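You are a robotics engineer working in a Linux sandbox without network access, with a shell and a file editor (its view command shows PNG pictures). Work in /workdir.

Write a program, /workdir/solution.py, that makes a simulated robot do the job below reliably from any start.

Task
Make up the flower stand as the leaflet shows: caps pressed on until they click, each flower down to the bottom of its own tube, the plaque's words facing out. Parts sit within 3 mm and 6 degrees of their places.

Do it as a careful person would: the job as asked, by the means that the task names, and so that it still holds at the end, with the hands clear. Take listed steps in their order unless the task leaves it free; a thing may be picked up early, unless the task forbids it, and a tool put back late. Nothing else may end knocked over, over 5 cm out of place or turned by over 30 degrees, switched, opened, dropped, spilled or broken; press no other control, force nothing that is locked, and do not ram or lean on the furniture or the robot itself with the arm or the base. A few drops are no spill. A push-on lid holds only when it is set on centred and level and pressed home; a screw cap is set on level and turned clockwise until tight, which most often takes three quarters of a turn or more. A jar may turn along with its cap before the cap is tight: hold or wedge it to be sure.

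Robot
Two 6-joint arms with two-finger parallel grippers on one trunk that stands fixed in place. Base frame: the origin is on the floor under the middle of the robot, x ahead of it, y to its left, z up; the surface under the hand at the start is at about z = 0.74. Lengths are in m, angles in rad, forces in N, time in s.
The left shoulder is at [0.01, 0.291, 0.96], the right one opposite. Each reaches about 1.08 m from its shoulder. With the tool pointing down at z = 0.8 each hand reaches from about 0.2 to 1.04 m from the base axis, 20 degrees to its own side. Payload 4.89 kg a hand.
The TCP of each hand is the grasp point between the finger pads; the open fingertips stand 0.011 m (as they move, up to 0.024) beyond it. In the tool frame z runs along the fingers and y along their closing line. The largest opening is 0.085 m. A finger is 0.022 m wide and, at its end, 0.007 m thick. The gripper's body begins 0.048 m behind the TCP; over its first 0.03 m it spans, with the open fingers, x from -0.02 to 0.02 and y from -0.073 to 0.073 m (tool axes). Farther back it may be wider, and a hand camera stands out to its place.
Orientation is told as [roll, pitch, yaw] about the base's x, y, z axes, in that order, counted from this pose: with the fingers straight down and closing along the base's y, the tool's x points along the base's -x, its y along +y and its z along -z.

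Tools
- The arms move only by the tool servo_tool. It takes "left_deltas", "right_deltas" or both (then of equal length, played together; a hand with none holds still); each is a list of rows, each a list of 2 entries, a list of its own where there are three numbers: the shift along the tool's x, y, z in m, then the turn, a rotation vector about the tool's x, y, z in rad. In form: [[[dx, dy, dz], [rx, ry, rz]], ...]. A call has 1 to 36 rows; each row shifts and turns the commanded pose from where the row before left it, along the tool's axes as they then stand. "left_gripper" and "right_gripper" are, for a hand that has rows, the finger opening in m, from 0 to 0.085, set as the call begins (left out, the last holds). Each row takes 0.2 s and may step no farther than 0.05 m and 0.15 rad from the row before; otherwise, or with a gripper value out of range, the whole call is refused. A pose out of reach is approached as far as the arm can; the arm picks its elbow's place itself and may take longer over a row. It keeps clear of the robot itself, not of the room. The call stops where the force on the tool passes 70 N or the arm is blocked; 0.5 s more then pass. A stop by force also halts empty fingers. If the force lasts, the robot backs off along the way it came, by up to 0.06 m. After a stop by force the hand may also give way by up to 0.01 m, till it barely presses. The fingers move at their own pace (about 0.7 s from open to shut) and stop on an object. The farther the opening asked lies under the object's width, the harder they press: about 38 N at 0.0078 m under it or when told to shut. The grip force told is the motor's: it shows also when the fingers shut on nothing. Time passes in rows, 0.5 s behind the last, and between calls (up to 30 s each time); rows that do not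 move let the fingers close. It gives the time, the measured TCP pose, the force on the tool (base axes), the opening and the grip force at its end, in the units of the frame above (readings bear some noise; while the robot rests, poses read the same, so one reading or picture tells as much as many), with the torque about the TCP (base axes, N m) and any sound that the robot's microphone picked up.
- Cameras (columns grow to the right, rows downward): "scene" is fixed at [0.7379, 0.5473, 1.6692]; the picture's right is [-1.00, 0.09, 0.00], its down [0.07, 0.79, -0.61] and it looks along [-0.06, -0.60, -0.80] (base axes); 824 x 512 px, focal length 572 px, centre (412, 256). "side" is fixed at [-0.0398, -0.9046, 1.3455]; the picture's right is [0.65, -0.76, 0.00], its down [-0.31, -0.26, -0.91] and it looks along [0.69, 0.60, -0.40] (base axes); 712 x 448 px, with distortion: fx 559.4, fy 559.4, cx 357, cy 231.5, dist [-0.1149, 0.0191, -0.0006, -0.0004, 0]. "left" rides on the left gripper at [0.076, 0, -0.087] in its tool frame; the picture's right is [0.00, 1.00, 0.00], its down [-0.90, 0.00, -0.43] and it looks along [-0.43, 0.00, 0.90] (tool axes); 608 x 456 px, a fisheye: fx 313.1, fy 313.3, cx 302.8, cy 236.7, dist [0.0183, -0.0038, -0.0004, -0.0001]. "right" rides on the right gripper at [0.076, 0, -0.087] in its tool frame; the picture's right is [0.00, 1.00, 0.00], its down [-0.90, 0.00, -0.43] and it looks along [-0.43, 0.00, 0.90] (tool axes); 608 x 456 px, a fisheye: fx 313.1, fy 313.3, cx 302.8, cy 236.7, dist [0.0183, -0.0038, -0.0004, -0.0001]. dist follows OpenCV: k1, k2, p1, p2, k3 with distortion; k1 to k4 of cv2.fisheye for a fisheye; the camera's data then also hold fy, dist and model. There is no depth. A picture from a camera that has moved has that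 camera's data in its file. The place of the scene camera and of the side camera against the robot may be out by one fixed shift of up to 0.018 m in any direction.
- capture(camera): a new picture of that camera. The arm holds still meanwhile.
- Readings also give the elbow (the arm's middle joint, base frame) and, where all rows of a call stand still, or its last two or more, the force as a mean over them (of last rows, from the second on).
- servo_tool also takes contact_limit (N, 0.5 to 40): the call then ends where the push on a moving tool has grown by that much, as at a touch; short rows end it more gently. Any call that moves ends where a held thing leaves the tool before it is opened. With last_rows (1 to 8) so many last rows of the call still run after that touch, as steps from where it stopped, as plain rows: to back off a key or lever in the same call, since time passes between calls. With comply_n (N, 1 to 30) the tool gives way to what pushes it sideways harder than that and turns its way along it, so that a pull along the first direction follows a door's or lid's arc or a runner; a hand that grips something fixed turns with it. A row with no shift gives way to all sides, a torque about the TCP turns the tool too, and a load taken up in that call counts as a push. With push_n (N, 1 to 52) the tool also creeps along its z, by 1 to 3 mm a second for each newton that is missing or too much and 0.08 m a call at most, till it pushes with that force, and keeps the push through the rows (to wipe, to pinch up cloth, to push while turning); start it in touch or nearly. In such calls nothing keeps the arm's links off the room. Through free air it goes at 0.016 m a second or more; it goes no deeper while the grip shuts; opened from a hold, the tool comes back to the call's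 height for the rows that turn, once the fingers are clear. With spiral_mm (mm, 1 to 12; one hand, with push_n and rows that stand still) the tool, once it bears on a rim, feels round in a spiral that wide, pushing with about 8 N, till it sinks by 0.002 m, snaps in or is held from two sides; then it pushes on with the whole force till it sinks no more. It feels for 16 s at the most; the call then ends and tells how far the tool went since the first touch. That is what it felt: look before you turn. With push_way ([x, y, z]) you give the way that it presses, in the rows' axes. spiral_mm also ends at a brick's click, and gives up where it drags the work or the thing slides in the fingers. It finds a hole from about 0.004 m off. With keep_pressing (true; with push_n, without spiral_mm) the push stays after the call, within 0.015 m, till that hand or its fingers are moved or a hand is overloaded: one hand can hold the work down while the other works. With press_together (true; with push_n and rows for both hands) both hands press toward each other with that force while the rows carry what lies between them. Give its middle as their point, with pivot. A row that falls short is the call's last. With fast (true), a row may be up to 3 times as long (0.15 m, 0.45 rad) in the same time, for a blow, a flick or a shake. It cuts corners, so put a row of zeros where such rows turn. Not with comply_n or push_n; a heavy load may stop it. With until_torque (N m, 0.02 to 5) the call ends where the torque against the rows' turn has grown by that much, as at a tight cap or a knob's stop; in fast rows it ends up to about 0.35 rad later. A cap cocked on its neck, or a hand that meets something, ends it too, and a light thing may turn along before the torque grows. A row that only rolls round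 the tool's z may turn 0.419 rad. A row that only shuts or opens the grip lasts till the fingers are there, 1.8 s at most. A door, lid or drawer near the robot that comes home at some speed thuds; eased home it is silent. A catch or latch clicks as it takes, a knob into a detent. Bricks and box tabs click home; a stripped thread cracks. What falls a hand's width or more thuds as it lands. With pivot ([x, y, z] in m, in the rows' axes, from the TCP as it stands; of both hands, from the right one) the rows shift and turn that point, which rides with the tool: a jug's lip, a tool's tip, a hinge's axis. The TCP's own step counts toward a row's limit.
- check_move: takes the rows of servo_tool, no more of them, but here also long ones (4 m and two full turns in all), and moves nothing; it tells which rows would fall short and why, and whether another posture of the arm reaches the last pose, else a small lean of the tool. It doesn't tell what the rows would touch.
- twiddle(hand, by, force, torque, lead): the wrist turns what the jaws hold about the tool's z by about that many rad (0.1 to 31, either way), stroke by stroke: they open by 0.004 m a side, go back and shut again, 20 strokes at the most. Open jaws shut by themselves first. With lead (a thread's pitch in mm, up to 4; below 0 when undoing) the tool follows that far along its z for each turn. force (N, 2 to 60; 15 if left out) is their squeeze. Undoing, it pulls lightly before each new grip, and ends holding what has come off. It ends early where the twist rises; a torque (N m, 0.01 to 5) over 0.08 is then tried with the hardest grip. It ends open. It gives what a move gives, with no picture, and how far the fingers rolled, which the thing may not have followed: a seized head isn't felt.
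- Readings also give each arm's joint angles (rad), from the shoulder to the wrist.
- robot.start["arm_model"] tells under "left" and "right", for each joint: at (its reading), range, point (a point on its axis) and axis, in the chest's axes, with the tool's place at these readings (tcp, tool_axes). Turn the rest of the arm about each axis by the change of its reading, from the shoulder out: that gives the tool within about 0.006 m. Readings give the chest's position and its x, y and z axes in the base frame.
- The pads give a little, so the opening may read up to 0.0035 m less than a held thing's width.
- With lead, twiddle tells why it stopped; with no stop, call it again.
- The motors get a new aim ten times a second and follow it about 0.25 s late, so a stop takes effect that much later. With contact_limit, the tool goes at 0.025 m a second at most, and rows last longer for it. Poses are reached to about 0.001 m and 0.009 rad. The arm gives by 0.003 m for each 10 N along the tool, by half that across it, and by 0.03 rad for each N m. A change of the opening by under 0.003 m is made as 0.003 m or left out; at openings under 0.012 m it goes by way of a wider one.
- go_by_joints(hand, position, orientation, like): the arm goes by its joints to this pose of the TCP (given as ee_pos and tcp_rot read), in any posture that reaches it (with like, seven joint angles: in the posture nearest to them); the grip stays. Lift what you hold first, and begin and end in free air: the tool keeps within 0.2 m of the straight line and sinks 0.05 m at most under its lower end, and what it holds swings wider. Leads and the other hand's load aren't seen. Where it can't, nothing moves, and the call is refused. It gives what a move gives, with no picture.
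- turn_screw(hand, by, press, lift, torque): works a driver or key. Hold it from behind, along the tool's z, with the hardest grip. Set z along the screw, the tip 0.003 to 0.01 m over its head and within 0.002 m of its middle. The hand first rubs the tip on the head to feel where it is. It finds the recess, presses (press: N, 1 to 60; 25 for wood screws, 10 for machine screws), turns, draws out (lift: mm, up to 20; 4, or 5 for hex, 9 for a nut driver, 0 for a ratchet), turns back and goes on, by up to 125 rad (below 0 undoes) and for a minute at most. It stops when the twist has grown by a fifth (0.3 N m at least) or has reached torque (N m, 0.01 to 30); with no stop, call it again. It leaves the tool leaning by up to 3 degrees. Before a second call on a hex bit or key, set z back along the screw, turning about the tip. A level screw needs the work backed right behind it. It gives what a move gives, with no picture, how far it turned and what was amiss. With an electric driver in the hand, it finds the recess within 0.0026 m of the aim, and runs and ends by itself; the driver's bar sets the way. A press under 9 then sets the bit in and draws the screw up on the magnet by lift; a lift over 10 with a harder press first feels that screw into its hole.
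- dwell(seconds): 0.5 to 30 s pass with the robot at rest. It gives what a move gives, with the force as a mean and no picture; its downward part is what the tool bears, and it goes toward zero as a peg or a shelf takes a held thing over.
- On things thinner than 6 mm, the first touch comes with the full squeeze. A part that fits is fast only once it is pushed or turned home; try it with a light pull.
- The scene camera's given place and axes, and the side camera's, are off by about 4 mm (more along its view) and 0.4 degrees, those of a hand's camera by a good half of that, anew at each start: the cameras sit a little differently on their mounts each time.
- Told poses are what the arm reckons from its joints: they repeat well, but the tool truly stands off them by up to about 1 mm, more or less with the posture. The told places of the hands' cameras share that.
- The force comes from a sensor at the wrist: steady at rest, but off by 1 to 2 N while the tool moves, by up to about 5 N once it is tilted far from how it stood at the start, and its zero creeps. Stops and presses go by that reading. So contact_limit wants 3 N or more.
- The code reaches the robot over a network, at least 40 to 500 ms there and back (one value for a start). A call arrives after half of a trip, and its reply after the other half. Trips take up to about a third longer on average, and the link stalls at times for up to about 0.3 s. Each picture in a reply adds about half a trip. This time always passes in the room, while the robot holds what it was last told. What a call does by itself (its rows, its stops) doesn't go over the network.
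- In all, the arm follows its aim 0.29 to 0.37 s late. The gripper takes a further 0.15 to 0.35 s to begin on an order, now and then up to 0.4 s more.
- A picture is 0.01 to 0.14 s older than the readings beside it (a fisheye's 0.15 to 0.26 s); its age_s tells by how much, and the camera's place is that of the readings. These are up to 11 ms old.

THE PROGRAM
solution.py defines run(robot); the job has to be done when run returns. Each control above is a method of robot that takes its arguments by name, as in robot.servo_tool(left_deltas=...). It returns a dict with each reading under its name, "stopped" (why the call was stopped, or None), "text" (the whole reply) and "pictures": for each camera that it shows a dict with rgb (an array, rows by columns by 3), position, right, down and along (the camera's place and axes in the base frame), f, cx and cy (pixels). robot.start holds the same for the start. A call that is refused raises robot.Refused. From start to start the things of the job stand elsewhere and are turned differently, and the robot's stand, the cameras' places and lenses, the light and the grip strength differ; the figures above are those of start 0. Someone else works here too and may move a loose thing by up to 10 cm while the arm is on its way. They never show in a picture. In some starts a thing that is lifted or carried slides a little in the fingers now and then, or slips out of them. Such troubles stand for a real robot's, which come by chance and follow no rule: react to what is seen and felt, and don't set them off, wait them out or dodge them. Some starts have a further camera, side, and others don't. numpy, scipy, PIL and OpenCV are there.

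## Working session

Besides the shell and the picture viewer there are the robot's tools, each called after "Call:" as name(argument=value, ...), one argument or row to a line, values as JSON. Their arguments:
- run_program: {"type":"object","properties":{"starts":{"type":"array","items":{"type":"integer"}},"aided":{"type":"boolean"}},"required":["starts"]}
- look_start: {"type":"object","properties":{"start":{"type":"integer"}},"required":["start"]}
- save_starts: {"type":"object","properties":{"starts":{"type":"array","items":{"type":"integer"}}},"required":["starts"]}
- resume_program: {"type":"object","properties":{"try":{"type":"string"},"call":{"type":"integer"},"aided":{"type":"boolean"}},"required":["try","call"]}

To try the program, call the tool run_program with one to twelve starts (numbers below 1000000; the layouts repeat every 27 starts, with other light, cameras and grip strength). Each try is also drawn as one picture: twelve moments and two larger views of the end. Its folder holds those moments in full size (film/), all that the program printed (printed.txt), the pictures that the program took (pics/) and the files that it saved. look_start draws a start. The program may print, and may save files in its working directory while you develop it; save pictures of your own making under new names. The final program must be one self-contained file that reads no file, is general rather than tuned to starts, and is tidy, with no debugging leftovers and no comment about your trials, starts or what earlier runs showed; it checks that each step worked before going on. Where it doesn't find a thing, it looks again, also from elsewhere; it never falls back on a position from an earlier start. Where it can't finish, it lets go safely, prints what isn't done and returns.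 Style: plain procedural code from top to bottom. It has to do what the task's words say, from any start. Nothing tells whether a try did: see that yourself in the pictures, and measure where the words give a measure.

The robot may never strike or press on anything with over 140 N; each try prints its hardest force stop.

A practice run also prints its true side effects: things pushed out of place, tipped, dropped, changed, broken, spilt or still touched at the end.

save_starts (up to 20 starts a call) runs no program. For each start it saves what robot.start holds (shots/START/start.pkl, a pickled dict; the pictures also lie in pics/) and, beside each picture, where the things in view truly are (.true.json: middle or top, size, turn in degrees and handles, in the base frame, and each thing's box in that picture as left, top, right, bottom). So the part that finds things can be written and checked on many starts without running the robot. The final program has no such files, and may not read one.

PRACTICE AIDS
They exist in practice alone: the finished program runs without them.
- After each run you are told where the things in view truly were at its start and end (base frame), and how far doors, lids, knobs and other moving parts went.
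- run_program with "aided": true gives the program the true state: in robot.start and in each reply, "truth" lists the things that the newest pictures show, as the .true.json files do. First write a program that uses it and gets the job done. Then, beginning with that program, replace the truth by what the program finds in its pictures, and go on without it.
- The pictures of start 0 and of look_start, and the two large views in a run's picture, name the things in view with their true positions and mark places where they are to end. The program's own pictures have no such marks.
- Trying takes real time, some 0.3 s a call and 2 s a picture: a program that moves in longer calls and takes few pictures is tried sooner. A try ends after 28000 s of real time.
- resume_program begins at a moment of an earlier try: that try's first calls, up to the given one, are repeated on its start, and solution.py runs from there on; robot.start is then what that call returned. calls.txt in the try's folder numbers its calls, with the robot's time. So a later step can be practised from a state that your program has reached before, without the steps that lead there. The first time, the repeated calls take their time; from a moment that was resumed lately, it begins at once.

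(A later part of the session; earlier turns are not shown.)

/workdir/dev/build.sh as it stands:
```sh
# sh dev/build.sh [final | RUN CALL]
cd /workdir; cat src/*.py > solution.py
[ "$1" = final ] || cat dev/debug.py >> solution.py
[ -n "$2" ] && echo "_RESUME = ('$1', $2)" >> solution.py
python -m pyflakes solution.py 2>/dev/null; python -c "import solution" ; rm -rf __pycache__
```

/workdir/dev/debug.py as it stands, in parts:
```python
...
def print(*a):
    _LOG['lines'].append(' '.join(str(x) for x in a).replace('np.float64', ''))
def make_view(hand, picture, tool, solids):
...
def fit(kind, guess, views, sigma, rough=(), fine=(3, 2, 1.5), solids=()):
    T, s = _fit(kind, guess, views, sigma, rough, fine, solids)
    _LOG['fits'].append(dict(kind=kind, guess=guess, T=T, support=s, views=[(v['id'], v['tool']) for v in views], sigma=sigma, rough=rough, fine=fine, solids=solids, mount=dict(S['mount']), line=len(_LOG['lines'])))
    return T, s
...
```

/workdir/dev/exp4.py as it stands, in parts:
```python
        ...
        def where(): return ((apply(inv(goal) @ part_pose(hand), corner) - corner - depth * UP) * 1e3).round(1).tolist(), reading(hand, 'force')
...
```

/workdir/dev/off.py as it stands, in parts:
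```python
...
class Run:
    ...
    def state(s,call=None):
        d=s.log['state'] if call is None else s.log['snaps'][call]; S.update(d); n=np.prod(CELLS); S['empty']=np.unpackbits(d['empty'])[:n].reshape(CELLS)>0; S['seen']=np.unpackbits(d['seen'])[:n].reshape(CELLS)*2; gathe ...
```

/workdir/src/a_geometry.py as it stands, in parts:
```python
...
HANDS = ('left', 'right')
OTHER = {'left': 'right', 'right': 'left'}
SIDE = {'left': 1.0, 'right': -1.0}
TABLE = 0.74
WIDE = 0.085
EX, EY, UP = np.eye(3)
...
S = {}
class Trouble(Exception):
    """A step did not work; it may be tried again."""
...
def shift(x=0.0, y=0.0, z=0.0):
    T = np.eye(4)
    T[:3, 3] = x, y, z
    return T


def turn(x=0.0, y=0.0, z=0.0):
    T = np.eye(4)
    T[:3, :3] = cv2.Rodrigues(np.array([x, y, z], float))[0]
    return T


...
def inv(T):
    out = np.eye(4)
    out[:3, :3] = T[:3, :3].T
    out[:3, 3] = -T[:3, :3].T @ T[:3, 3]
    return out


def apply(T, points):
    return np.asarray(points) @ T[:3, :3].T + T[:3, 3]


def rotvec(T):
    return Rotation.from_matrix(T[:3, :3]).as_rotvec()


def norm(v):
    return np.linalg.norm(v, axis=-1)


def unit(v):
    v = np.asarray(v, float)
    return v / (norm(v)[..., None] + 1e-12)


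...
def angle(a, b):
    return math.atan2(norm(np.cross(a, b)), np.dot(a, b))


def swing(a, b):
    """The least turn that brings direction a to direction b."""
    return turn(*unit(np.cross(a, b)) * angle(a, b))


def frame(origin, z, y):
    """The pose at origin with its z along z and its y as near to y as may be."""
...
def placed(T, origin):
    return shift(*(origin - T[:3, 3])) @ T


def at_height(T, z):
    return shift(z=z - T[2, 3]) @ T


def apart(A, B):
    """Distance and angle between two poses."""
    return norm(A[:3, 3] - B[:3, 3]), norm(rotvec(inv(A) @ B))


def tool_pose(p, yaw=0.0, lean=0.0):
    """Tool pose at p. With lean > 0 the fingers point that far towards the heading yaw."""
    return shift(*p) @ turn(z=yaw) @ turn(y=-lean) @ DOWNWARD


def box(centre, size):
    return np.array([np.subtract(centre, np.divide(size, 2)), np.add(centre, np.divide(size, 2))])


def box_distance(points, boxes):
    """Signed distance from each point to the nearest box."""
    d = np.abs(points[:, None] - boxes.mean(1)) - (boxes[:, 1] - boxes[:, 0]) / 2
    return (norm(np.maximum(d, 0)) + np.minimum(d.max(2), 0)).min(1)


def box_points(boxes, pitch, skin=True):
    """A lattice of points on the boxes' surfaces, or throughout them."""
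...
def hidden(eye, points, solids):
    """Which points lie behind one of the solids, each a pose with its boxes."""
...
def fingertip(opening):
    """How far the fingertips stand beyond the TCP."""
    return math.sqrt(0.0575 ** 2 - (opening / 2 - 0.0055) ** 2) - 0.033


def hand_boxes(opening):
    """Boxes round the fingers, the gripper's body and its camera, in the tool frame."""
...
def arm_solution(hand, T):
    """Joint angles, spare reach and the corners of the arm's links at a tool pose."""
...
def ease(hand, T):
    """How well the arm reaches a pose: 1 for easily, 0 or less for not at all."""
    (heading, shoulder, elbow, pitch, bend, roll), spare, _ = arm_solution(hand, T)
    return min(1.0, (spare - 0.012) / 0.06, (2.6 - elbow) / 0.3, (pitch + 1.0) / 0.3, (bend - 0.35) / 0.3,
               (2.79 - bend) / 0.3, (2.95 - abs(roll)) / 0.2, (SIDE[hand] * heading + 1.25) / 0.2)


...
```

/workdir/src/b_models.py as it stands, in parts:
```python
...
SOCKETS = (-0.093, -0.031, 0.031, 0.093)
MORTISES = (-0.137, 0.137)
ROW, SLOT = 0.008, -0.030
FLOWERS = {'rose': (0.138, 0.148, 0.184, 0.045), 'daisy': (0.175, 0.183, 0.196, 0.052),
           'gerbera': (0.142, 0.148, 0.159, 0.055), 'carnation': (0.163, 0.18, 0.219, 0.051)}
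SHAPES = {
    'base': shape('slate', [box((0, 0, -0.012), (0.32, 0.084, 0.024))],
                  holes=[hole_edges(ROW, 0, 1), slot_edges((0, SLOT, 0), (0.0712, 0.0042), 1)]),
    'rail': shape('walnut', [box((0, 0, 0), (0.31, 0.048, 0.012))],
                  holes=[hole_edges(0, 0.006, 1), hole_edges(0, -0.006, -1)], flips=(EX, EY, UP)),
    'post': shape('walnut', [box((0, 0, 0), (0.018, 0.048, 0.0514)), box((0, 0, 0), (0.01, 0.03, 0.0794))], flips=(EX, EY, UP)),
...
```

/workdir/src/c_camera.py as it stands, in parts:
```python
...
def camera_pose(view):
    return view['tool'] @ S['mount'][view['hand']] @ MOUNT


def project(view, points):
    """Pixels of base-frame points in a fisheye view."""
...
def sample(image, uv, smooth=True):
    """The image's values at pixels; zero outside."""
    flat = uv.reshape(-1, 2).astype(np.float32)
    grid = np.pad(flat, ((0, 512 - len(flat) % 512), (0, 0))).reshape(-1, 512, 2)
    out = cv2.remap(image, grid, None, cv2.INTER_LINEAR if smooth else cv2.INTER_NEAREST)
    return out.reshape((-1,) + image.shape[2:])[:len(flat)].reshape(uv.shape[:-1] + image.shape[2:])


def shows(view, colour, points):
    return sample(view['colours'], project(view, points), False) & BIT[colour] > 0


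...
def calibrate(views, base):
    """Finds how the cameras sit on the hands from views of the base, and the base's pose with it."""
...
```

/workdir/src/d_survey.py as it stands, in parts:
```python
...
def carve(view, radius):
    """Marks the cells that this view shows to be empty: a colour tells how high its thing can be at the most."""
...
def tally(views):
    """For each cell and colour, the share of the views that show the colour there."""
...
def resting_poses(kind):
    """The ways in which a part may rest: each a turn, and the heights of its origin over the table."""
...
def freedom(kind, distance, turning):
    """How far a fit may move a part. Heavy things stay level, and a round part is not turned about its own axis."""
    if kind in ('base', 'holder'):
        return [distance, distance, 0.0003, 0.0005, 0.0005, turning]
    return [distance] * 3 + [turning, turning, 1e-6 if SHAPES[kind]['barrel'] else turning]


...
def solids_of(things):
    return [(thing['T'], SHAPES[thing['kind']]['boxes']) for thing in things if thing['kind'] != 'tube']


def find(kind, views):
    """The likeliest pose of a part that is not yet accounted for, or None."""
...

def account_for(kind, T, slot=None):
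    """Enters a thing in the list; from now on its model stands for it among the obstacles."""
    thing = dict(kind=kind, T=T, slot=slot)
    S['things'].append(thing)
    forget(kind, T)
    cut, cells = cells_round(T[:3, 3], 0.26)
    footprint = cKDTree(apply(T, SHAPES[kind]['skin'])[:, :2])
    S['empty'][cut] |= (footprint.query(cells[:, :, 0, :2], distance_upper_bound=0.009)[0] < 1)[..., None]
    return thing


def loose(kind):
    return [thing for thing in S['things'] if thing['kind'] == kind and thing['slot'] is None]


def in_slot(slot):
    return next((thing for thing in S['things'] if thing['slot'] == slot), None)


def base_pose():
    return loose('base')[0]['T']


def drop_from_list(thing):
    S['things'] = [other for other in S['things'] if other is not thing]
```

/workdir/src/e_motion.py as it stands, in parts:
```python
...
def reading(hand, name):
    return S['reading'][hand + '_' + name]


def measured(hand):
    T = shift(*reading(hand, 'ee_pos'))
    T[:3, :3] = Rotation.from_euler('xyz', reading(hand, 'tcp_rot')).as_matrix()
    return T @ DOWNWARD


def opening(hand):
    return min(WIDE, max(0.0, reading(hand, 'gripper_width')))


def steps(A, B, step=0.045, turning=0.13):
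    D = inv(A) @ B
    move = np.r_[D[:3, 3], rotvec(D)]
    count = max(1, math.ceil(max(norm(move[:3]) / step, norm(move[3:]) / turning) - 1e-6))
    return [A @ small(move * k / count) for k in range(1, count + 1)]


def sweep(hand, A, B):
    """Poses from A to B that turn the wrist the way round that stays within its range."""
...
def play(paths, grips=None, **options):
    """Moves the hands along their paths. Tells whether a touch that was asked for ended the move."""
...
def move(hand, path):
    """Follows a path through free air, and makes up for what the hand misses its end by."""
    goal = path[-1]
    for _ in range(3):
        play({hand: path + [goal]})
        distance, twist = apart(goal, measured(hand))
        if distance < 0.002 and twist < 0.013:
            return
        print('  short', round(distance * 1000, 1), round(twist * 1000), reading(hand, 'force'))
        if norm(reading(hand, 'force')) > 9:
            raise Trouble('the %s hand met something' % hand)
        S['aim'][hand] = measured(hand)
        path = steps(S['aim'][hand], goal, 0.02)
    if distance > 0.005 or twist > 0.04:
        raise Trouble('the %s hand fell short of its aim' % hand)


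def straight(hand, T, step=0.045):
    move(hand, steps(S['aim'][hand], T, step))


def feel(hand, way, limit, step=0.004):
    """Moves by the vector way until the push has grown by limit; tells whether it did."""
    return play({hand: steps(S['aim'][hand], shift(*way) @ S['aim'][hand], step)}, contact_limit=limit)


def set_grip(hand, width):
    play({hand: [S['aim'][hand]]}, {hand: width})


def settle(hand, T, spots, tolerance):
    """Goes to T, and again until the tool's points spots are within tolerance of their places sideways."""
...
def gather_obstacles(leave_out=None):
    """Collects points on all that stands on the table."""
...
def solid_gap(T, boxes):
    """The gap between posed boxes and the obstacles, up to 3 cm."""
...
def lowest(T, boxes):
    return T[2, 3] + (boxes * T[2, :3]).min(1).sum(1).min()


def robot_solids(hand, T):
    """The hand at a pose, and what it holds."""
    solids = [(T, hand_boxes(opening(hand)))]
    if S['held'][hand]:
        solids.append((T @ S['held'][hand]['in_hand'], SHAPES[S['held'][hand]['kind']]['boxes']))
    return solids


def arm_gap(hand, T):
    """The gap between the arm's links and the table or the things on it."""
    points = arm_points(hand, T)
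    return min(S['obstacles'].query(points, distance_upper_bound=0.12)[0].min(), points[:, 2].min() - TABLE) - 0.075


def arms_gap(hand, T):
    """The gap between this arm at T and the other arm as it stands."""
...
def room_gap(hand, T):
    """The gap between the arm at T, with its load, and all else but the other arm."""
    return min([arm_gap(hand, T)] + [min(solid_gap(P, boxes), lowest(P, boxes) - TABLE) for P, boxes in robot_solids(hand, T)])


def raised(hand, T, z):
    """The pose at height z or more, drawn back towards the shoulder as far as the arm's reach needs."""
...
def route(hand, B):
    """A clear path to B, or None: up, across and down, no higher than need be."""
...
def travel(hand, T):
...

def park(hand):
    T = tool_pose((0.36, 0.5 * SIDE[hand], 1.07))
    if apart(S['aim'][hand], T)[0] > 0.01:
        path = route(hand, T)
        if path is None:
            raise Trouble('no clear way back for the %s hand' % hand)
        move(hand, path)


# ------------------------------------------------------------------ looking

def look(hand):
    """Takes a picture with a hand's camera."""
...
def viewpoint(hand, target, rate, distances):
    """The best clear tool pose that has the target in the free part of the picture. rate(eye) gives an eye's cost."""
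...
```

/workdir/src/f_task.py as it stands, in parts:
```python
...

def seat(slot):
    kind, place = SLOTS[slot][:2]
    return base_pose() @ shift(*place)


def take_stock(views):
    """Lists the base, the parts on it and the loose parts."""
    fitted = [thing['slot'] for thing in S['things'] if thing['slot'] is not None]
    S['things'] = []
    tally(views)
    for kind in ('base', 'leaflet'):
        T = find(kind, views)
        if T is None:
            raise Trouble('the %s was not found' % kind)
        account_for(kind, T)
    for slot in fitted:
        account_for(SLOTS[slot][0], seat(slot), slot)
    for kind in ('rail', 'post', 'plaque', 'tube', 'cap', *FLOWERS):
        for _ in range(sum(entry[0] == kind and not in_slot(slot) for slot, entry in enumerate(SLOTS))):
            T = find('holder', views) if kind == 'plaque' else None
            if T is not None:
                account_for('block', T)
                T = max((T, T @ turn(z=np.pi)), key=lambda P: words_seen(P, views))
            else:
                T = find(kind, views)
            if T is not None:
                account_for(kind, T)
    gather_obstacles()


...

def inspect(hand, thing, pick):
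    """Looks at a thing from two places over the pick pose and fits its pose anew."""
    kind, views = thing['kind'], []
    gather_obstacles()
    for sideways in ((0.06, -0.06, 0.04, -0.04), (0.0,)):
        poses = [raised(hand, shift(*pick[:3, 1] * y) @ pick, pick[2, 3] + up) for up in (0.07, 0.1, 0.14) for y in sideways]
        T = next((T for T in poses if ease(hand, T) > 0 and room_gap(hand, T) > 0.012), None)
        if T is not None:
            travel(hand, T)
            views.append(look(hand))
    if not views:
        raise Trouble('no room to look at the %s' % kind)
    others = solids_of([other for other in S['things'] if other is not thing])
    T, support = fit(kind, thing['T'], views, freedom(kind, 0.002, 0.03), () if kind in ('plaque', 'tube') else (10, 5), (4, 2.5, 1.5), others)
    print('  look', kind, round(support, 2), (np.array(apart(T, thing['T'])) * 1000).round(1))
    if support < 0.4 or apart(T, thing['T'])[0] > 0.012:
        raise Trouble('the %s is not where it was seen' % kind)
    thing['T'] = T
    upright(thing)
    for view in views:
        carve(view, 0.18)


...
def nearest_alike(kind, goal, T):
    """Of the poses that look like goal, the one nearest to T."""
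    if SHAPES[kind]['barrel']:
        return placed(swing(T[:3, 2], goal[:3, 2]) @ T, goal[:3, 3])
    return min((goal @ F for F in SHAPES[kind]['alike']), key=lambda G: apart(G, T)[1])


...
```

```bash
cd /workdir
cp -r src /tmp/src_old; rm src/f_task.py
cat > src/f_stock.py <<'E'


# ------------------------------------------------------------------ taking stock

def sweep_table():
    """Pictures of the whole table from both hands."""
    for hand in HANDS:
        if S['things']:
            park(hand)
        set_grip(hand, WIDE)
    spots = [(0.44, 0.47, 0.0), (0.65, 0.49, 0.0), (0.84, 0.48, 0.1), (0.81, 0.17, 0.1), (0.63, 0.16, 0.0), (0.44, 0.16, 0.0)]
    views = []
    for x, y, lean in spots:
        goals = {hand: tool_pose((x, y * SIDE[hand], 1.07), 0.0, lean) for hand in HANDS}
        play({hand: sweep(hand, S['aim'][hand], T) + [T] for hand, T in goals.items()})
        views += [look(hand) for hand in HANDS]
    return views


def words_seen(T, views):
    """How plainly the red words show on the plaque's front at this pose."""
    face = apply(T, box_points(np.array([box((0, -0.0015, 0), (0.056, 0, 0.02))]), 0.001))
    best = 0.0
    for view in views:
        sight = camera_pose(view)[:3, 3] - T[:3, 3]
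        if -unit(sight) @ T[:3, 1] > 0.3 and shows(view, 'usable', face).all():
            red, green, blue = np.log(sample(view['light'], project(view, face)) + 0.01).T
            best = max(best, np.ptp(np.percentile(red + blue - 2 * green, (30, 95))))
    return best


def take_stock(views):
    """Lists the base, the parts on it and the loose parts."""
    S['things'] = []
    tally(views)
    for kind in ('base', 'leaflet'):
        T = find(kind, views)
        if T is not None:
            account_for(kind, T)
    if not loose('base'):
        gather_obstacles()
        raise Trouble('the base was not found')
    for slot in S['done']:
        account_for(SLOTS[slot][0], seat(slot), slot)
    for kind in ('rail', 'post', 'plaque', 'tube', 'cap', *FLOWERS):
        for _ in range(sum(entry[0] == kind and slot not in S['done'] for slot, entry in enumerate(SLOTS))):
            T = find('holder', views) if kind == 'plaque' else None
            if T is not None:
                account_for('block', T)
                T = max((T, T @ turn(z=np.pi)), key=lambda P: words_seen(P, views))
            else:
                T = find(kind, views)
            if T is not None:
                account_for(kind, T)
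    print('  stock', [t['kind'] for t in S['things'] if t['slot'] is None])
    gather_obstacles()


def views_of_base(hand):
    """Pictures of the base from nearby, with the wrist turned three ways."""
    views = []
    park(OTHER[hand])
    for yaw in (-1.6, 0.0, 1.6):
        poses = [tool_pose(base_pose()[:3, 3] + (-back, 0.02 * SIDE[hand], up), yaw)
                 for up in (0.16, 0.2, 0.26) for back in (0.0, 0.04, 0.08)]
        T = next((T for T in poses if ease(hand, T) > 0.2 and room_gap(hand, T) > 0.018), None)
        if T is not None:
            travel(hand, T)
            views.append(look(hand))
    return views


def survey():
    """Looks the table over and lists what is on it. The first time, it also finds how the cameras sit."""
    views = sweep_table()
    take_stock(views)
    if not S['calibrated']:
        views += views_of_base('left') + views_of_base('right')
        calibrate(views, base_pose())
        S['calibrated'] = True
        take_stock(views)


def shift_stand(base):
    """Takes the base, and all that is fitted to it, to be at a new pose."""
    change = base @ inv(base_pose())
    for thing in S['things']:
        if thing['kind'] == 'base' or thing['slot'] is not None:
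            thing['T'] = change @ thing['T']


def find_base_again(hand):
    """Looks for the base round its last place with one hand, while the other holds a part."""
    views, known = [], (S['empty'], S['seen'])
    for dx, dy in ((-0.08, -0.1), (0.04, -0.1), (0.04, 0.1), (-0.08, 0.1)):
        T = raised(hand, tool_pose(base_pose()[:3, 3] + (dx, dy, 0)), 1.06)
        path = route(hand, T) if arms_gap(hand, T) > 0 else None
        if path:
            move(hand, path)
            views.append(look(hand))
    tally(views)
    base = find('base', views)
    S['empty'], S['seen'] = known
    if base is None:
        raise Trouble('the base was not found')
    shift_stand(base)
    gather_obstacles()
E
cat > src/g_plan.py <<'E'


# ------------------------------------------------------------------ choosing a hold

def pinch(kind, width):
    """The opening at which the fingers come to rest on a part; a cap gives."""
    return 0.018 if kind == 'cap' else width


def pinches(kind):
    """Where a part may be pinched: the closing direction, the width, the place, how far the fingertips pass it,
    the tool's angles to the part's axis in degrees, and a cost."""
    if kind in FLOWERS:
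        stem, neck, _, width = FLOWERS[kind]
        ways = [(EY, 0.005, z * UP, 0.008, range(45, 160, 15), 0.2 + 3 * (stem - z)) for z in (0.02, 0.05, 0.08, 0.11)]
        for lean in range(50, 80, 5):
            slope, half = math.tan(math.radians(90 - lean)), 0.012 / math.sin(math.radians(lean))
            highest = min(neck - half - slope * width / 2, stem - half)
            ways += [(EY, 0.005, (highest - back) * UP, 0.008, [lean], 0.0) for back in (0.0, 0.012, 0.026)]
        return ways
    return {'post': [(EX, 0.018, 0.014 * UP, 0.012, range(-90, 91, 15), 0.0), (EY, 0.048, 0.012 * UP, 0.012, range(-90, 91, 15), 0.15)],
            'plaque': [(EY, 0.003, 0.015 * UP, 0.011, range(-30, 31, 10), 0.0)],
            'rail': [(EY, 0.048, x * EX, 0.0045, range(-30, 31, 10), 8 * x) for x in (0.0, 0.031, 0.062)],
            'tube': [(EY, 0.025, 0.044 * UP, 0.011, range(-60, 61, 15), 0.0), (EY, 0.025, 0.02 * UP, 0.008, range(45, 140, 15), 0.2),
                     (EY, 0.025, -0.02 * UP, 0.008, range(45, 140, 15), 0.2)],
            'cap': [(EY, 0.031, 0 * UP, 0.0055, range(-180, 180, 15), 0.0)]}[kind]


def holds(kind):
    """Ways to hold a part: the tool's pose in the part's frame, the width between the fingers, and a cost."""
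    out = []
    for (closing, width, place, depth, leans, cost), side in itertools.product(pinches(kind), (1, -1)):
        palm = hand_boxes(width)[[2, 3, 6, 7, 8, 9, 10]]
        for lean in np.radians(leans):
            G = frame(place, -turn(*closing * lean)[:3, 2], side * closing) @ shift(z=depth - fingertip(pinch(kind, width)))
            if box_distance(apply(inv(G), SHAPES[kind]['skin']), palm).min() > 0.0015:
                out.append((G, width, cost))
    return out


def between_pads(thing, T, width):
    """Whether the pads, short of their rims, would close on the thing with the tool at T."""
    tip = fingertip(pinch(thing['kind'], width))
    space = np.array([[(-0.009, -width / 2 - 0.001, tip - 0.03), (0.009, width / 2 + 0.001, tip - 0.003)]])
    return box_distance(apply(inv(T) @ thing['T'], SHAPES[thing['kind']]['skin']), space).min() < 0


def ranked(hand, poses, steepest):
    """The poses that the arm reaches, each with a cost, the cheapest first."""
    out = []
    for T in poses[-poses[:, 2, 2] > math.cos(steepest)]:
        comfort = ease(hand, T)
        if comfort > 0.05:
            out.append((angle(T[:3, 2], -UP) ** 2 + 0.5 * (1 - comfort) ** 2 + 0.02 * abs(arm_solution(hand, T)[0][5]), T))
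    return sorted(out, key=lambda item: item[0])


def clearest(hand, choices, openings, rise):
    """The best of the ranked poses once the room round the open fingers counts: cost, pose and opening."""
    best = (np.inf, None, None)
    for cost, T in choices:
        if cost >= best[0]:
            break
        if ease(hand, shift(z=rise) @ T) <= 0 or arm_gap(hand, T) < 0.002:
            continue
        for width in np.minimum(openings, WIDE):
            boxes = hand_boxes(width)
            gap = min(solid_gap(T, boxes), lowest(T, boxes[8:]) - TABLE - 0.005)
            total = cost + 0.6 * max(0.0, 1 - gap / 0.012) ** 2 + 0.1 * (width < openings[0])
            if gap > 0.0015 and total < best[0] and all(solid_gap(shift(z=z) @ T, boxes) > 0.0015 for z in (rise / 2, rise)):
                best = (total, T, width)
    return best


def free_places(kind):
    """Poses in which a part may be laid down where the table is clear and in easy reach."""
    spots = np.array([(x, y, TABLE + 0.01) for x in np.arange(0.38, 0.8, 0.03) for y in np.arange(-0.5, 0.5, 0.03)])
    room = S['obstacles'].query(spots)[0]
    merit = np.minimum(room, 0.15) - 0.1 * np.abs(spots[:, 0] - 0.55) - 0.05 * np.abs(spots[:, 1])
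    middle, poses = SHAPES[kind]['skin'].mean(0) * (kind not in FLOWERS) + 0.1 * UP * (kind in FLOWERS), []
    for _ in range(4):
        spot = spots[np.argmax(merit)]
        merit[norm(spots - spot) < 0.16] = -1
        for (rest, height), yaw in itertools.product(laying_poses(kind), np.arange(8) * np.pi / 4):
            T = turn(z=yaw) @ rest
            T = placed(T, np.r_[spot[:2] - apply(T, middle)[:2], TABLE + height])
            if solid_gap(T, SHAPES[kind]['boxes']) > 0.015:
                poses.append(T)
    return np.array(poses).reshape(-1, 4, 4)


def laying_poses(kind):
    """The ways in which a part is laid down. A cap that is let go on its rim, well tilted, drops the right way up."""
    if kind in FLOWERS:
        _, neck, length, width = FLOWERS[kind]
        return [(turn(y=np.pi / 2 - width / (neck + length)), 0.003)]
    if kind == 'cap':
        return [(np.eye(4), 0.007), (turn(y=0.7), 0.016)]
    return resting_poses(kind)[{'post': np.s_[1:2], 'tube': np.s_[1:]}.get(kind, np.s_[:1])]


def shortfall(kind, G):
    """How far over its seat a part must be let go for the fingers to clear the cap; a flower slides down the rest."""
    return max(0.0, FLOWER_DEPTH + 0.003 - lowest(G, hand_boxes(0.005)[[0, 4]])) if kind in FLOWERS else 0.0


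def puts_for(hand, kind, G, slot, places):
    """The ranked tool poses that bring a part, held by G, into its slot, or else to one of the places."""
    alike = np.array(SHAPES[kind]['alike'])
    if slot is None:
        return ranked(hand, (places[:, None] @ alike @ G).reshape(-1, 4, 4), 1.25 if kind == 'cap' else 1.0)
    short = shortfall(kind, G)
    return [(cost + 25 * short, T) for cost, T in ranked(hand, shift(z=short) @ seat(slot) @ alike @ G, 1.4) if short < 0.055]


def best_put(hand, kind, puts, width, slot):
    if slot is None:
        puts = [(cost, T) for cost, T in puts if lowest(T, hand_boxes(pinch(kind, width))[[0, 4]]) > TABLE - 0.003]
    return clearest(hand, puts, [width + 0.012], 0.03 if slot is None else SLOTS[slot][2] + 0.02)[:2]


def plan_move(thing, slot, hands=HANDS):
    """The best hand and hold for taking a thing into a slot, or with no slot to a free place; None if there is none."""
    kind, alike = thing['kind'], np.array(SHAPES[thing['kind']]['alike'])
    gather_obstacles()
    places = free_places(kind) if slot is None else None
    gather_obstacles(thing)
    options = []
    for G, width, cost in holds(kind):
        tips = hand_boxes(pinch(kind, width))[[0, 4]]
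        poses = [shift(z=max(0.0, TABLE + 0.0015 - lowest(T, tips))) @ T for T in thing['T'] @ alike @ G if T[2, 2] < -0.3]
        poses = np.array([T for T in poses if between_pads(thing, T, width)]).reshape(-1, 4, 4)
        for hand in hands:
            picks = ranked(hand, poses, 1.2)
            puts = puts_for(hand, kind, G, slot, places) if picks else []
            if puts:
                options.append((cost + picks[0][0] + puts[0][0], cost, hand, width, picks, puts))
    best = None
    for bound, cost, hand, width, picks, puts in sorted(options, key=lambda option: option[0]):
        if best and bound >= best['cost']:
            break
        pick_cost, pick, wide = clearest(hand, picks, [width + 0.024, width + 0.014], 0.05)
        cost += pick_cost + (best_put(hand, kind, puts, width, slot)[0] if pick is not None else 0.0)
        if cost < (best['cost'] if best else np.inf):
            best = dict(cost=cost, hand=hand, pick=pick, width=width, opening=wide)
    gather_obstacles()
    return best


def plan_put(hand, slot):
    """The tool pose that brings the held part into a slot, or with no slot to a free place; None if there is none."""
    kind, in_hand, width = (S['held'][hand][key] for key in ('kind', 'in_hand', 'width'))
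    puts = puts_for(hand, kind, inv(in_hand), slot, free_places(kind) if slot is None else None)
    return best_put(hand, kind, puts, width, slot)[1]
E
cat > src/h_handle.py <<'E'


# ------------------------------------------------------------------ picking up and putting down

def level_frame(thing):
    """Turns a round thing's frame about its own axis so that its y is level."""
    T = thing['T']
    if SHAPES[thing['kind']]['barrel']:
        thing['T'] = frame(T[:3, 3], T[:3, 2], np.cross(UP, T[:3, 2]) if abs(T[2, 2]) < 0.95 else EY)


def inspect(hand, thing, pick):
    """Looks at a thing from three places over the pick pose and fits its pose anew."""
    kind, views = thing['kind'], []
    for sideways in ((0.06, 0.04), (-0.06, -0.04), (0.0,)):
        poses = [raised(hand, shift(*pick[:3, 1] * y) @ pick, pick[2, 3] + up) for up in (0.07, 0.1, 0.14) for y in sideways]
        T = next((T for T in poses if ease(hand, T) > 0 and room_gap(hand, T) > 0.012), None)
        if T is not None:
            travel(hand, T)
            views.append(look(hand))
    if not views:
        raise Trouble('no room to look at the %s' % kind)
    others = solids_of([other for other in S['things'] if other is not thing])
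    T, support = fit(kind, thing['T'], views, freedom(kind, 0.002, 0.03), () if kind in ('plaque', 'tube') else (10, 5), (4, 2.5, 1.5), others)
    print('  look', kind, round(support, 2), (np.array(apart(T, thing['T'])) * 1000).round(1))
    if support < 0.4 or apart(T, thing['T'])[0] > 0.012:
        raise Trouble('the %s is not where it was seen' % kind)
    thing['T'] = T
    level_frame(thing)
    for view in views:
        carve(view, 0.18)


def grip_is_right(hand, kind, width):
    """Whether the fingers have come to rest on a part of this width."""
    over = opening(hand) - pinch(kind, width)
    if kind in FLOWERS:
        return -0.0025 < over < 0.002 and reading(hand, 'gripper_force') > 2
    return -0.004 < over < (0.016 if kind == 'cap' else 0.003) and opening(hand) > 0.001


def still_held(hand):
    held = S['held'][hand]
    return bool(held) and grip_is_right(hand, held['kind'], held['width'])


def squared(kind, in_hand):
    """A part's pose in the tool's frame once the pads have turned and centred it between them."""
    closing = in_hand[1, :3]
    face = unit(closing * (1, 1, 0)) if SHAPES[kind]['barrel'] else np.round(closing)
    spot = apply(inv(in_hand), (0, 0, 0.015))
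    spot = spot * UP if SHAPES[kind]['barrel'] else spot - face * (spot @ face)
    in_hand = shift(*apply(in_hand, spot) * (1, 0, 1)) @ swing(in_hand[:3, :3] @ face, EY) @ placed(in_hand, np.zeros(3)) @ shift(*-spot)
    return frame(in_hand[:3, 3], in_hand[:3, 2], EY) if SHAPES[kind]['barrel'] else in_hand


def pick_up(thing, plan, slot):
    """Looks at a thing closely, takes it and lifts it. Gives the hand."""
    kind, hand = thing['kind'], plan['hand']
    park(OTHER[hand])
    set_grip(hand, WIDE)
    inspect(hand, thing, plan['pick'])
    plan = plan_move(thing, slot, [hand]) or plan_move(thing, None, [hand])
    if not plan:
        raise Trouble('no way to take hold of the %s' % kind)
    print('  plan', hand, round(plan['cost'], 2), plan['pick'][:3, 3].round(3), round(np.degrees(angle(plan['pick'][:3, 2], -UP))), round(plan['opening'], 3))
    above = shift(z=0.04) @ plan['pick']
    set_grip(hand, plan['opening'])
    travel(hand, above)
    settle(hand, above, np.zeros(3), 0.0008)
    if feel(hand, (plan['pick'][2, 3] - measured(hand)[2, 3]) * UP, 5, 0.005):
        play({hand: [shift(z=0.001) @ S['aim'][hand]]})
        if measured(hand)[2, 3] > plan['pick'][2, 3] + 0.004:
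            straight(hand, above)
            raise Trouble('the fingers met something beside the %s' % kind)
    for width in STEM_GRIP if kind in FLOWERS else (0.0,):
        set_grip(hand, width)
    print('  grip', round(opening(hand) * 1000, 1), reading(hand, 'gripper_force'))
    if not grip_is_right(hand, kind, plan['width']):
        set_grip(hand, plan['opening'])
        straight(hand, above)
        raise Trouble('the %s is not in the fingers' % kind)
    S['held'][hand] = dict(kind=kind, in_hand=squared(kind, inv(measured(hand)) @ thing['T']), width=plan['width'])
    drop_from_list(thing)
    gather_obstacles()
    straight(hand, shift(z=0.05) @ S['aim'][hand], 0.012)
    return hand


def part_pose(hand):
    return measured(hand) @ S['held'][hand]['in_hand']


def let_go(hand):
    """Opens the fingers a little and draws the hand back."""
    width = S['held'][hand]['width']
    S['held'][hand] = None
    set_grip(hand, min(WIDE, width + 0.012))
    straight(hand, S['aim'][hand] @ shift(z=-0.045), 0.012)


def put_down(hand):
    """Lays the held part down on a free piece of the table."""
    kind = S['held'][hand]['kind']
    put = plan_put(hand, None)
    if put is None:
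        raise Trouble('no place to put the %s down' % kind)
    print('  put down', put[:3, 3].round(3), round(np.degrees(angle(put[:3, 2], -UP))))
    travel(hand, shift(z=0.03) @ put)
    feel(hand, -0.03 * UP, 3)
    T = part_pose(hand)
    let_go(hand)
    if kind == 'cap':
        T = shift(*T[:2, 3], TABLE + 0.007)
    level_frame(account_for(kind, T))
    gather_obstacles()


def set_aside(thing):
    """Moves a loose part to a free piece of the table."""
    plan = plan_move(thing, None)
    if not plan:
        raise Trouble('no way to take hold of the %s' % thing['kind'])
    put_down(pick_up(thing, plan, None))


def fetch(slot):
    """Takes a part for the slot in a hold that lets it go in; where there is none, lays it down anew first."""
    kind = SLOTS[slot][0]
    for _ in range(3):
        if not loose(kind):
            raise Trouble('no loose %s was found' % kind)
        for goal in (slot, None):
            plans = [(plan, thing) for thing in loose(kind) if (plan := plan_move(thing, goal))]
            if plans:
                break
        else:
            raise Trouble('no way to take hold of the %s' % kind)
        plan, thing = min(plans, key=lambda item: item[0]['cost'])
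        hand = pick_up(thing, plan, goal)
        if plan_put(hand, slot) is not None:
            return hand
        put_down(hand)
    raise Trouble('no hold was found that lets the %s go in' % kind)


# ------------------------------------------------------------------ measuring a part over its place

def mate_of(slot):
    """The fitted part that the part for this slot goes into, unless that is the base."""
    kind, place = SLOTS[slot][:2]
    wanted = {'tube': 'rail', 'cap': 'tube', **dict.fromkeys(FLOWERS, 'cap')}.get(kind)
    return next((in_slot(k) for k, entry in enumerate(SLOTS) if entry[0] == wanted and entry[1][0] in (place[0], 0)), None)


def leading_end(kind):
    """The middle of the end that goes in first, in the frame of the part as it is to stand."""
    return SHAPES[kind]['boxes'][:, 0, 2].min() * UP


def nearest_alike(kind, goal, T):
    """Of the poses that look like goal, the one nearest to T."""
    if SHAPES[kind]['barrel']:
        return placed(swing(T[:3, 2], goal[:3, 2]) @ T, goal[:3, 3])
    return min((goal @ F for F in SHAPES[kind]['alike']), key=lambda G: apart(G, T)[1])


def standing(leave_out=None):
    return solids_of([thing for thing in S['things'] if thing['kind'] != 'base' and thing is not leave_out])


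def views_on_base(part):
    """A picture from each hand, with its pose set right by what it shows of the base."""
    views, seen = [look(hand) for hand in HANDS], []
    for view in views:
        seen.append(fit('base', base_pose(), [view], [0.0015] * 3 + [0.002, 0.002, 0.01], (), (6, 3, 2, 1.5), standing() + part))
    print('  base', [(round(s, 2), (np.array(apart(T, base_pose())) * 1000).round(1).tolist()) for T, s in seen])
    best, support = max(seen, key=lambda item: item[1])
    if support < 0.5:
        raise Trouble('the base is not where it was')
    if apart(best, base_pose())[0] > 0.002 or apart(best, base_pose())[1] > 0.008:
        shift_stand(frame(np.r_[best[:2, 3], base_pose()[2, 3]], UP, best[:3, 1]))
    return [dict(view, tool=base_pose() @ inv(T) @ view['tool']) if support > 0.4 else view for view, (T, support) in zip(views, seen)]


def post_watcher(hand, target):
    """Brings the other hand's camera to where it sees the held part's end from the side."""
    tool = S['aim'][hand]
    solids = robot_solids(hand, tool)[:1] + standing()
    spots = target + 0.012 * np.array([UP, 2 * UP, UP + tool[:3, 0], UP - tool[:3, 0], 0.3 * UP])
    level = unit(tool[:3, 1] * (1, 1, 0))

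    def rate(eye):
        sight = eye - target
        return (3 * norm(sight) + 1.5 * (1 - abs(unit(sight) @ level)) ** 2
                + hidden(eye, spots + 0.028 * unit(sight), solids).mean())

    path = viewpoint(OTHER[hand], target, rate, (0.18, 0.22, 0.27, 0.33))
    if path is None:
        print('  no watcher')
    else:
        move(OTHER[hand], path)


def fit_in_hand(hand, views):
    """Fits the held part's pose to the views. The pads leave it free only to slide and to pivot between them."""
    held, tool = S['held'][hand], measured(hand)
    kind, closing = held['kind'], np.abs(held['in_hand'][1, :3]) > 0.7
    sigma = np.r_[np.where(closing, 0.001, 0.003), np.where(closing, 0.05, 0.008)]
    sigma[5] = 1e-6 if SHAPES[kind]['barrel'] else sigma[5]
    rough = () if kind in ('plaque', 'tube') else (14, 7)
    guess = tool @ held['in_hand']
    T, support = fit(kind, guess, views, sigma, rough, (5, 3, 2, 1.5), standing())
    if support < 0.6:
        slides = [shift(x, 0, z + 0.015) @ turn(y=pivot) @ shift(z=-0.015) for x, z, pivot in
                  itertools.product((0, -0.006, 0.006), (0, 0.006, 0.012), (0, -0.1, 0.1, -0.2, 0.2))]
        other, more = max((fit(kind, tool @ D @ held['in_hand'], views, sigma, rough, (5, 3, 2, 1.5), standing()) for D in slides),
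                          key=lambda item: item[1])
        if more > support + 0.1:
            T, support = other, more
    print('  measure', round(support, 2), (inv(guess) @ T)[:3, 3].round(4) * 1000, rotvec(inv(guess) @ T).round(4) * 1000)
    if support < 0.3:
        raise Trouble('the %s does not show in the fingers' % kind)
    held['in_hand'] = inv(tool) @ T


def measure(hand, slot):
    """Looks with both cameras at the held part over its place. Updates how it sits in the hand; gives its goal."""
    kind, mate = SLOTS[slot][0], mate_of(slot)
    if not still_held(hand):
        raise Trouble('the %s has left the fingers' % kind)
    part = [(part_pose(hand), SHAPES[kind]['boxes'])]
    views = views_on_base(part)
    goal = seat(slot)
    if mate:
        mate['T'], s = fit(mate['kind'], mate['T'], views, freedom(mate['kind'], 0.001, 0.01), (), (3, 2, 1.5), standing(mate) + part)
        mouth = apply(mate['T'], (0, 0, SHAPES[mate['kind']]['boxes'][0, 1, 2]))
        if kind == 'tube':
            mouth = apply(nearest_alike('rail', mate['T'], base_pose()), (SLOTS[slot][1][0], 0, 0))
        print('  mate', round(s, 2), ((mouth - goal[:3, 3]) * 1000).round(1).tolist()[:2])
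        goal = placed(goal, np.r_[mouth[:2], goal[2, 3]])
    fit_in_hand(hand, views)
    return nearest_alike(kind, goal, part_pose(hand))


# ------------------------------------------------------------------ fitting a part into its place

def corner_first(hand, goal, across):
    """Starts the plaque into its slot: a corner dips in and slides to the slot's side and end; the rest follows."""
    in_hand = S['held'][hand]['in_hand']
    side = -np.sign(goal[:3, 1] @ (S['aim'][OTHER[hand]] - goal)[:3, 3])
    corner = np.array([-0.035, 0.0015 * side, -0.026])

    def pose(x, y, z, tip, lean):
        place = corner + np.array([x, side * y, z]) / 1000 + (0, across, HOLE_DEPTH)
        return goal @ shift(*place) @ turn(x=-side * lean) @ turn(y=-tip) @ shift(*-corner) @ inv(in_hand)

    settle(hand, pose(4, -1.4, 4, 0.09, 0.2), apply(in_hand, corner), 0.0004)
    feel(hand, -0.007 * UP, 3, 0.003)
    z = np.clip(1000 * (apply(inv(goal) @ part_pose(hand), corner)[2] - corner[2] - HOLE_DEPTH) + 0.4, -1, 0)
    play({hand: [pose(4, y, z - 2, 0.09, 0.2) for y in (-1.4, -0.4, 0.6, 1.6, 2.6, 2.6)]
          + [pose(4, 2.6, z - 2 - 2.5 * share, 0.09, 0.2 - 0.2 * share) for share in np.r_[1:7, 6] / 6]
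          + [pose(x, 0, z - 4.5, 0.09, 0) for x in (4, 2, 0, -1.8, -1.8)]
          + [pose(-1.8, 0, z - 4.5, tip, 0) for tip in (0.07, 0.05, 0.03, 0.015, 0, 0)] + [pose(0, 0, z - 5, 0, 0)]})


def lower(hand, goal, floor):
    """Lowers the held part until it bears or is at the height floor over its goal; tells whether it is home."""
    kind = S['held'][hand]['kind']
    for step in range(3):
        way = (goal[2, 3] + floor - part_pose(hand)[2, 3]) * UP
        touched = feel(hand, way, 7 if kind == 'plaque' or step else 4, 0.003)
        left = part_pose(hand)[2, 3] - goal[2, 3]
        print('  lower', touched, round(left * 1000, 1), reading(hand, 'force'), round(opening(hand) * 1000, 1))
        if not touched or left < (0.015 if kind in FLOWERS else 0.004 if kind == 'cap' else 0.003):
            return True
        if kind in ('post', 'rail', 'tube') and left < 0.03 and step < 2:
            play({hand: [S['aim'][hand]]}, push_n=6, spiral_mm=2, push_way=(-S['aim'][hand][2, :3]).tolist())
            print('  spiral', (S['reading']['stopped'] or '')[30:70])
        elif step or kind in FLOWERS:
            break
    return False


def insert(hand, slot):
    """Brings the held part over its place and lowers it home. Gives the pose that it is to have."""
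    held = S['held'][hand]
    kind, _, depth = SLOTS[slot]
    put = plan_put(hand, slot)
    if put is None:
        raise Trouble('the %s cannot go in as it is held' % kind)
    short = shortfall(kind, inv(held['in_hand']))
    print('  put', round(np.degrees(angle(put[:3, 2], -UP))), round(short * 1000))
    travel(hand, shift(z=depth + 0.02 - short) @ put)
    post_watcher(hand, seat(slot)[:3, 3] + leading_end(kind) + depth * UP)
    goal = measure(hand, slot)
    ring = [(radius * math.cos(a), radius * math.sin(a)) for radius, first in ((0.0006, 0.0), (0.0012, 0.6))
            for a in first + np.arange(5) * 0.8 * np.pi]
    for k, (dx, dy) in enumerate([(0, 0), (0, 0)] + ring):
        straight(hand, shift(z=depth + 0.005) @ goal @ inv(held['in_hand']), 0.01)
        goal = measure(hand, slot)
        above = shift(dx, dy, depth + 0.004) @ goal @ inv(held['in_hand'])
        if kind == 'plaque':
            corner_first(hand, goal, (0, -0.0012, 0.0012)[k % 3])
        else:
            spots = goal[:3, 3] + leading_end(kind) + {'tube': [0 * UP, 0.06 * UP], 'rail': np.outer(MORTISES, goal[:3, 0])}.get(kind, 0 * UP)
            settle(hand, above, apply(held['in_hand'] @ inv(goal), spots), 0.0006 if kind in ('rail', *FLOWERS) else 0.0003)
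        if lower(hand, goal, shortfall(kind, inv(held['in_hand'])) if kind in FLOWERS else -0.003):
            return goal
        play({hand: steps(S['aim'][hand], at_height(S['aim'][hand], above[2, 3]), 0.008)})
    raise Trouble('the %s does not go in' % kind)


def press_home(hand):
    """Presses straight down, harder each time, until a click is heard."""
    start = S['aim'][hand]
    for force in (20, 30, 40, 52):
        if force > 40:
            play({hand: [S['aim'][hand]] * 8}, push_n=force, push_way=(-start[2, :3]).tolist())
            S['aim'][hand] = at_height(start, measured(hand)[2, 3])
        else:
            feel(hand, -0.025 * UP, force, 0.002)
        heard = 'heard' in S['reading']['text']
        print('  press', force, heard, round(1000 * (measured(hand)[2, 3] - start[2, 3]), 1), reading(hand, 'force'))
        play({hand: [at_height(start, max(start[2, 3] - 0.002, measured(hand)[2, 3]))]})
        if heard:
            return True
    return False


def check_seated(slot, goal):
    """Looks with both cameras whether the part sits in its place, and enters it in the list."""
    kind = SLOTS[slot][0]
    views = views_on_base([(goal, SHAPES[kind]['boxes'])])
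    T, support = fit(kind, goal, views, freedom(kind, 0.002, 0.03), (), (4, 2, 1.5), solids_of(S['things']))
    print('  seated', round(support, 2), ((T - seat(slot))[:3, 3] * 1000).round(1), round(np.degrees(apart(T, goal)[1]), 1))
    S['done'].append(slot)
    account_for(kind, T, slot)
    gather_obstacles()


def fill(slot):
    """Fits a part into a slot, fetching it unless a hand holds it already."""
    kind = SLOTS[slot][0]
    hand = next((hand for hand in HANDS if S['held'][hand]), None) or fetch(slot)
    goal = insert(hand, slot)
    if kind == 'cap' and not press_home(hand):
        print('no click')
    let_go(hand)
    check_seated(slot, goal)


# ------------------------------------------------------------------ the job

def back_off(hand):
    """Lifts a hand clear of whatever it was at."""
    if S['held'][hand] and not still_held(hand):
        S['held'][hand] = None
        set_grip(hand, max(0.02, min(WIDE, opening(hand) + 0.012)))
    if S['things'] and room_gap(hand, S['aim'][hand]) < 0.01:
        feel(hand, 0.04 * UP if S['held'][hand] else -0.04 * S['aim'][hand][:3, 2], 15, 0.005)


def recover(attempt):
    """Gets ready for another attempt: with the part kept in hand at first, else from a new look at the table."""
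    for hand in HANDS:
        back_off(hand)
    for hand in HANDS:
        if S['held'][hand] and attempt % 3:
            park(hand)
            find_base_again(OTHER[hand])
            return
        if S['held'][hand]:
            put_down(hand)
    survey()


def prepare(robot):
    S.update(robot=robot, reading=robot.start, things=[], done=[], calibrated=False, held=dict.fromkeys(HANDS),
             tints={hand: [] for hand in HANDS}, offsets={hand: [] for hand in HANDS}, mount={hand: np.eye(4) for hand in HANDS})
    S['aim'] = {hand: measured(hand) for hand in HANDS}


def run(robot):
    prepare(robot)
    for slot in range(len(SLOTS)):
        for attempt in range(5):
            try:
                if attempt or not S['things']:
                    recover(attempt)
                if slot not in S['done']:
                    fill(slot)
                break
            except Trouble as trouble:
                print('TROUBLE', trouble)
        else:
            return
    for hand in HANDS:
        park(hand)
E
python - <<'E'
p='/workdir/src/b_models.py'; s=open(p).read()
s+='''
# The slots in the order of work: the part, where its origin ends in the base's frame, and how far it goes in.
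HOLE_DEPTH, TUBE_TOP, FLOWER_DEPTH = 0.016, 0.099, 0.1155
SLOTS = ([('post', (x, ROW, 0.0257), 0.0148) for x in MORTISES]
         + [('plaque', (0, SLOT, 0.026 - HOLE_DEPTH), HOLE_DEPTH), ('rail', (0, ROW, 0.0574), 0.0148)]
         + [('tube', (x, ROW, TUBE_TOP - 0.0575), 0.0634 + HOLE_DEPTH) for x in SOCKETS]
         + [('cap', (x, ROW, TUBE_TOP - 0.002), 0.009) for x in SOCKETS]
         + sorted([(name, (x, ROW, TUBE_TOP + 0.005 - FLOWER_DEPTH), FLOWER_DEPTH) for name, x in zip(FLOWERS, SOCKETS)],
                  key=lambda entry: FLOWERS[entry[0]][2]))

# A stem is taken by stages, which keeps the squeeze light; shut jaws would crush it.
STEM_GRIP = (0.0115, 0.0075, 0.004)
'''
open(p,'w').write(s)
p='/workdir/src/d_survey.py'; s=open(p).read()
s=s.replace("def drop_from_list(","def seat(slot):\n    return base_pose() @ shift(*SLOTS[slot][1])\n\n\ndef drop_from_list(")
s=s.replace("    thing = dict(kind=kind, T=T, slot=slot)\n","    if SHAPES[kind]['barrel']:\n        T = frame(T[:3, 3], T[:3, 2], np.cross(UP, T[:3, 2]) if abs(T[2, 2]) < 0.95 else EY)\n    thing = dict(kind=kind, T=T, slot=slot)\n")
open(p,'w').write(s)
p='/workdir/src/h_handle.py'; s=open(p).read()
s=s.replace("level_frame(account_for(kind, T))","account_for(kind, T)")
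a=s.index("def level_frame("); b=s.index("def inspect(")
s=s[:a]+s[b:]
s=s.replace("    thing['T'] = T\n    level_frame(thing)\n","    thing['T'] = level_frame(kind, T)\n")
open(p,'w').write(s)
p='/workdir/src/d_survey.py'; s=open(p).read()
s=s.replace("    if SHAPES[kind]['barrel']:\n        T = frame(T[:3, 3], T[:3, 2], np.cross(UP, T[:3, 2]) if abs(T[2, 2]) < 0.95 else EY)\n    thing = dict(kind=kind, T=T, slot=slot)\n","    thing = dict(kind=kind, T=level_frame(kind, T), slot=slot)\n")
s=s.replace("def account_for(",'''def level_frame(kind, T):
    """The pose, for a round part turned about its own axis so that its y is level."""
    if not SHAPES[kind]['barrel']:
        return T
    return frame(T[:3, 3], T[:3, 2], np.cross(UP, T[:3, 2]) if abs(T[2, 2]) < 0.95 else EY)


def account_for(''')
open(p,'w').write(s)
p='/workdir/src/e_motion.py'; s=open(p).read()
a=s.index("def park(hand):"); b=s.index("# ------------------------------------------------------------------ looking")
s=s[:a]+'''def park(hand, other_too=True):
    """Takes a hand to its resting place, high on its own side; if need be the other hand goes first."""
    T = tool_pose((0.36, 0.5 * SIDE[hand], 1.07))
    if apart(S['aim'][hand], T)[0] < 0.01:
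        return
    path = route(hand, T)
    if path is None and other_too:
        park(OTHER[hand], False)
        path = route(hand, T)
    if path is None:
        feel(hand, (raised(hand, S['aim'][hand], S['aim'][hand][2, 3] + 0.06) - S['aim'][hand])[:3, 3], 8)
        path = route(hand, T)
    if path is None:
        raise Trouble('no clear way back for the %s hand' % hand)
    move(hand, path)


'''+s[b:]
s=s.replace("if distance < 0.002 and twist < 0.013:","if distance < 0.003 and twist < 0.014:")
open(p,'w').write(s)
E
sh dev/build.sh
cat > /tmp/v.py <<'E'
exec(open('/workdir/dev/off.py').read())
R=Run('020_start2'); R.state(411)
for slot in range(12,16):
    k=SLOTS[slot][0]; t=loose(k)[0]; t['T']=level_frame(k,t['T'])
    for g in (slot,None):
        t0=time.time(); p=plan_move(t,g)
        print(k,g,round(time.time()-t0,1), p and (p['hand'],round(p['cost'],2),p['pick'][:3,2],p['opening'], shortfall(k,inv(t['T'])@p['pick']), (squared(k,inv(p['pick'])@t['T'])-inv(p['pick'])@t['T'])[:3,2:].ravel()*1000))
R=Run('018_start2'); R.state(34)
for slot in (0,2,3):
    k=SLOTS[slot][0]; t=loose(k)[0]
    for g in (slot,None):
        t0=time.time(); p=plan_move(t,g)
        print(k,g,round(time.time()-t0,1), p and (p['hand'],round(p['cost'],2),p['pick'][:3,2],p['opening'],(squared(k,inv(p['pick'])@t['T'])-inv(p['pick'])@t['T'])[:3,2:].ravel()*1000))
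E
python /tmp/v.py | sed 's/np.float64//g'
```

```text
gerbera 12 0.9 ('left', (2.25), array([ 0.33, -0.26, -0.91]), (0.029), (0.025759818305066476), array([ 0.,  0.,  0., -0., -0.,  0.]))
gerbera None 2.0 ('right', (0.03), array([ 0.09, -0.01, -1.  ]), (0.029), (0.028987653406943023), array([ 0.,  0.,  0., -0., -0.,  0.]))
rose 13 1.1 ('left', (2.19), array([ 0.37,  0.13, -0.92]), (0.029), (0.022873066959124083), array([ 0.,  0.,  0., -0., -0.,  0.]))
rose None 2.2 ('left', (0.06), array([ 0.14,  0.05, -0.99]), (0.029), (0.03161905061508184), array([ 0.,  0.,  0., -0., -0.,  0.]))
daisy 14 0.5 ('right', (1.26), array([ 0.08, -0.47, -0.88]), (0.029), 0.0, array([-0.,  0., -0.,  0., -0.,  0.]))
daisy None 1.3 ('right', (0.06), array([ 0.02, -0.15, -0.99]), (0.029), 0.0, array([ 0.,  0.,  0., -0., -0.,  0.]))
carnation 15 0.9 ('left', (1.37), array([ 0.18, -0.45, -0.88]), (0.029), 0.0, array([ 0.,  0., -0.,  0., -0.,  0.]))
carnation None 2.5 ('left', (0.06), array([ 0.06, -0.14, -0.99]), (0.029), (0.0066190506151319745), array([ 0.,  0., -0., -0., -0.,  0.]))
post 0 0.2 ('right', (0.18), array([ 0.  ,  0.01, -1.  ]), (0.07200000000000001), array([-0.,  0.,  0.,  0.,  0.,  0.]))
post None 0.2 None
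plaque 2 0.1 ('right', (0.04), array([ 0.,  0., -1.]), (0.027), array([-0.,  0., -0., -0.,  0.,  0.]))
plaque None 0.1 None
rail 3 0.2 ('right', (0.04), array([ 0.,  0., -1.]), (0.07200000000000001), array([-0.,  0., -0., -0.,  0.,  0.]))
rail None 0.3 ('right', (0.03), array([ 0.,  0., -1.]), (0.07200000000000001), array([-0.,  0., -0., -0.,  0.,  0.]))
```

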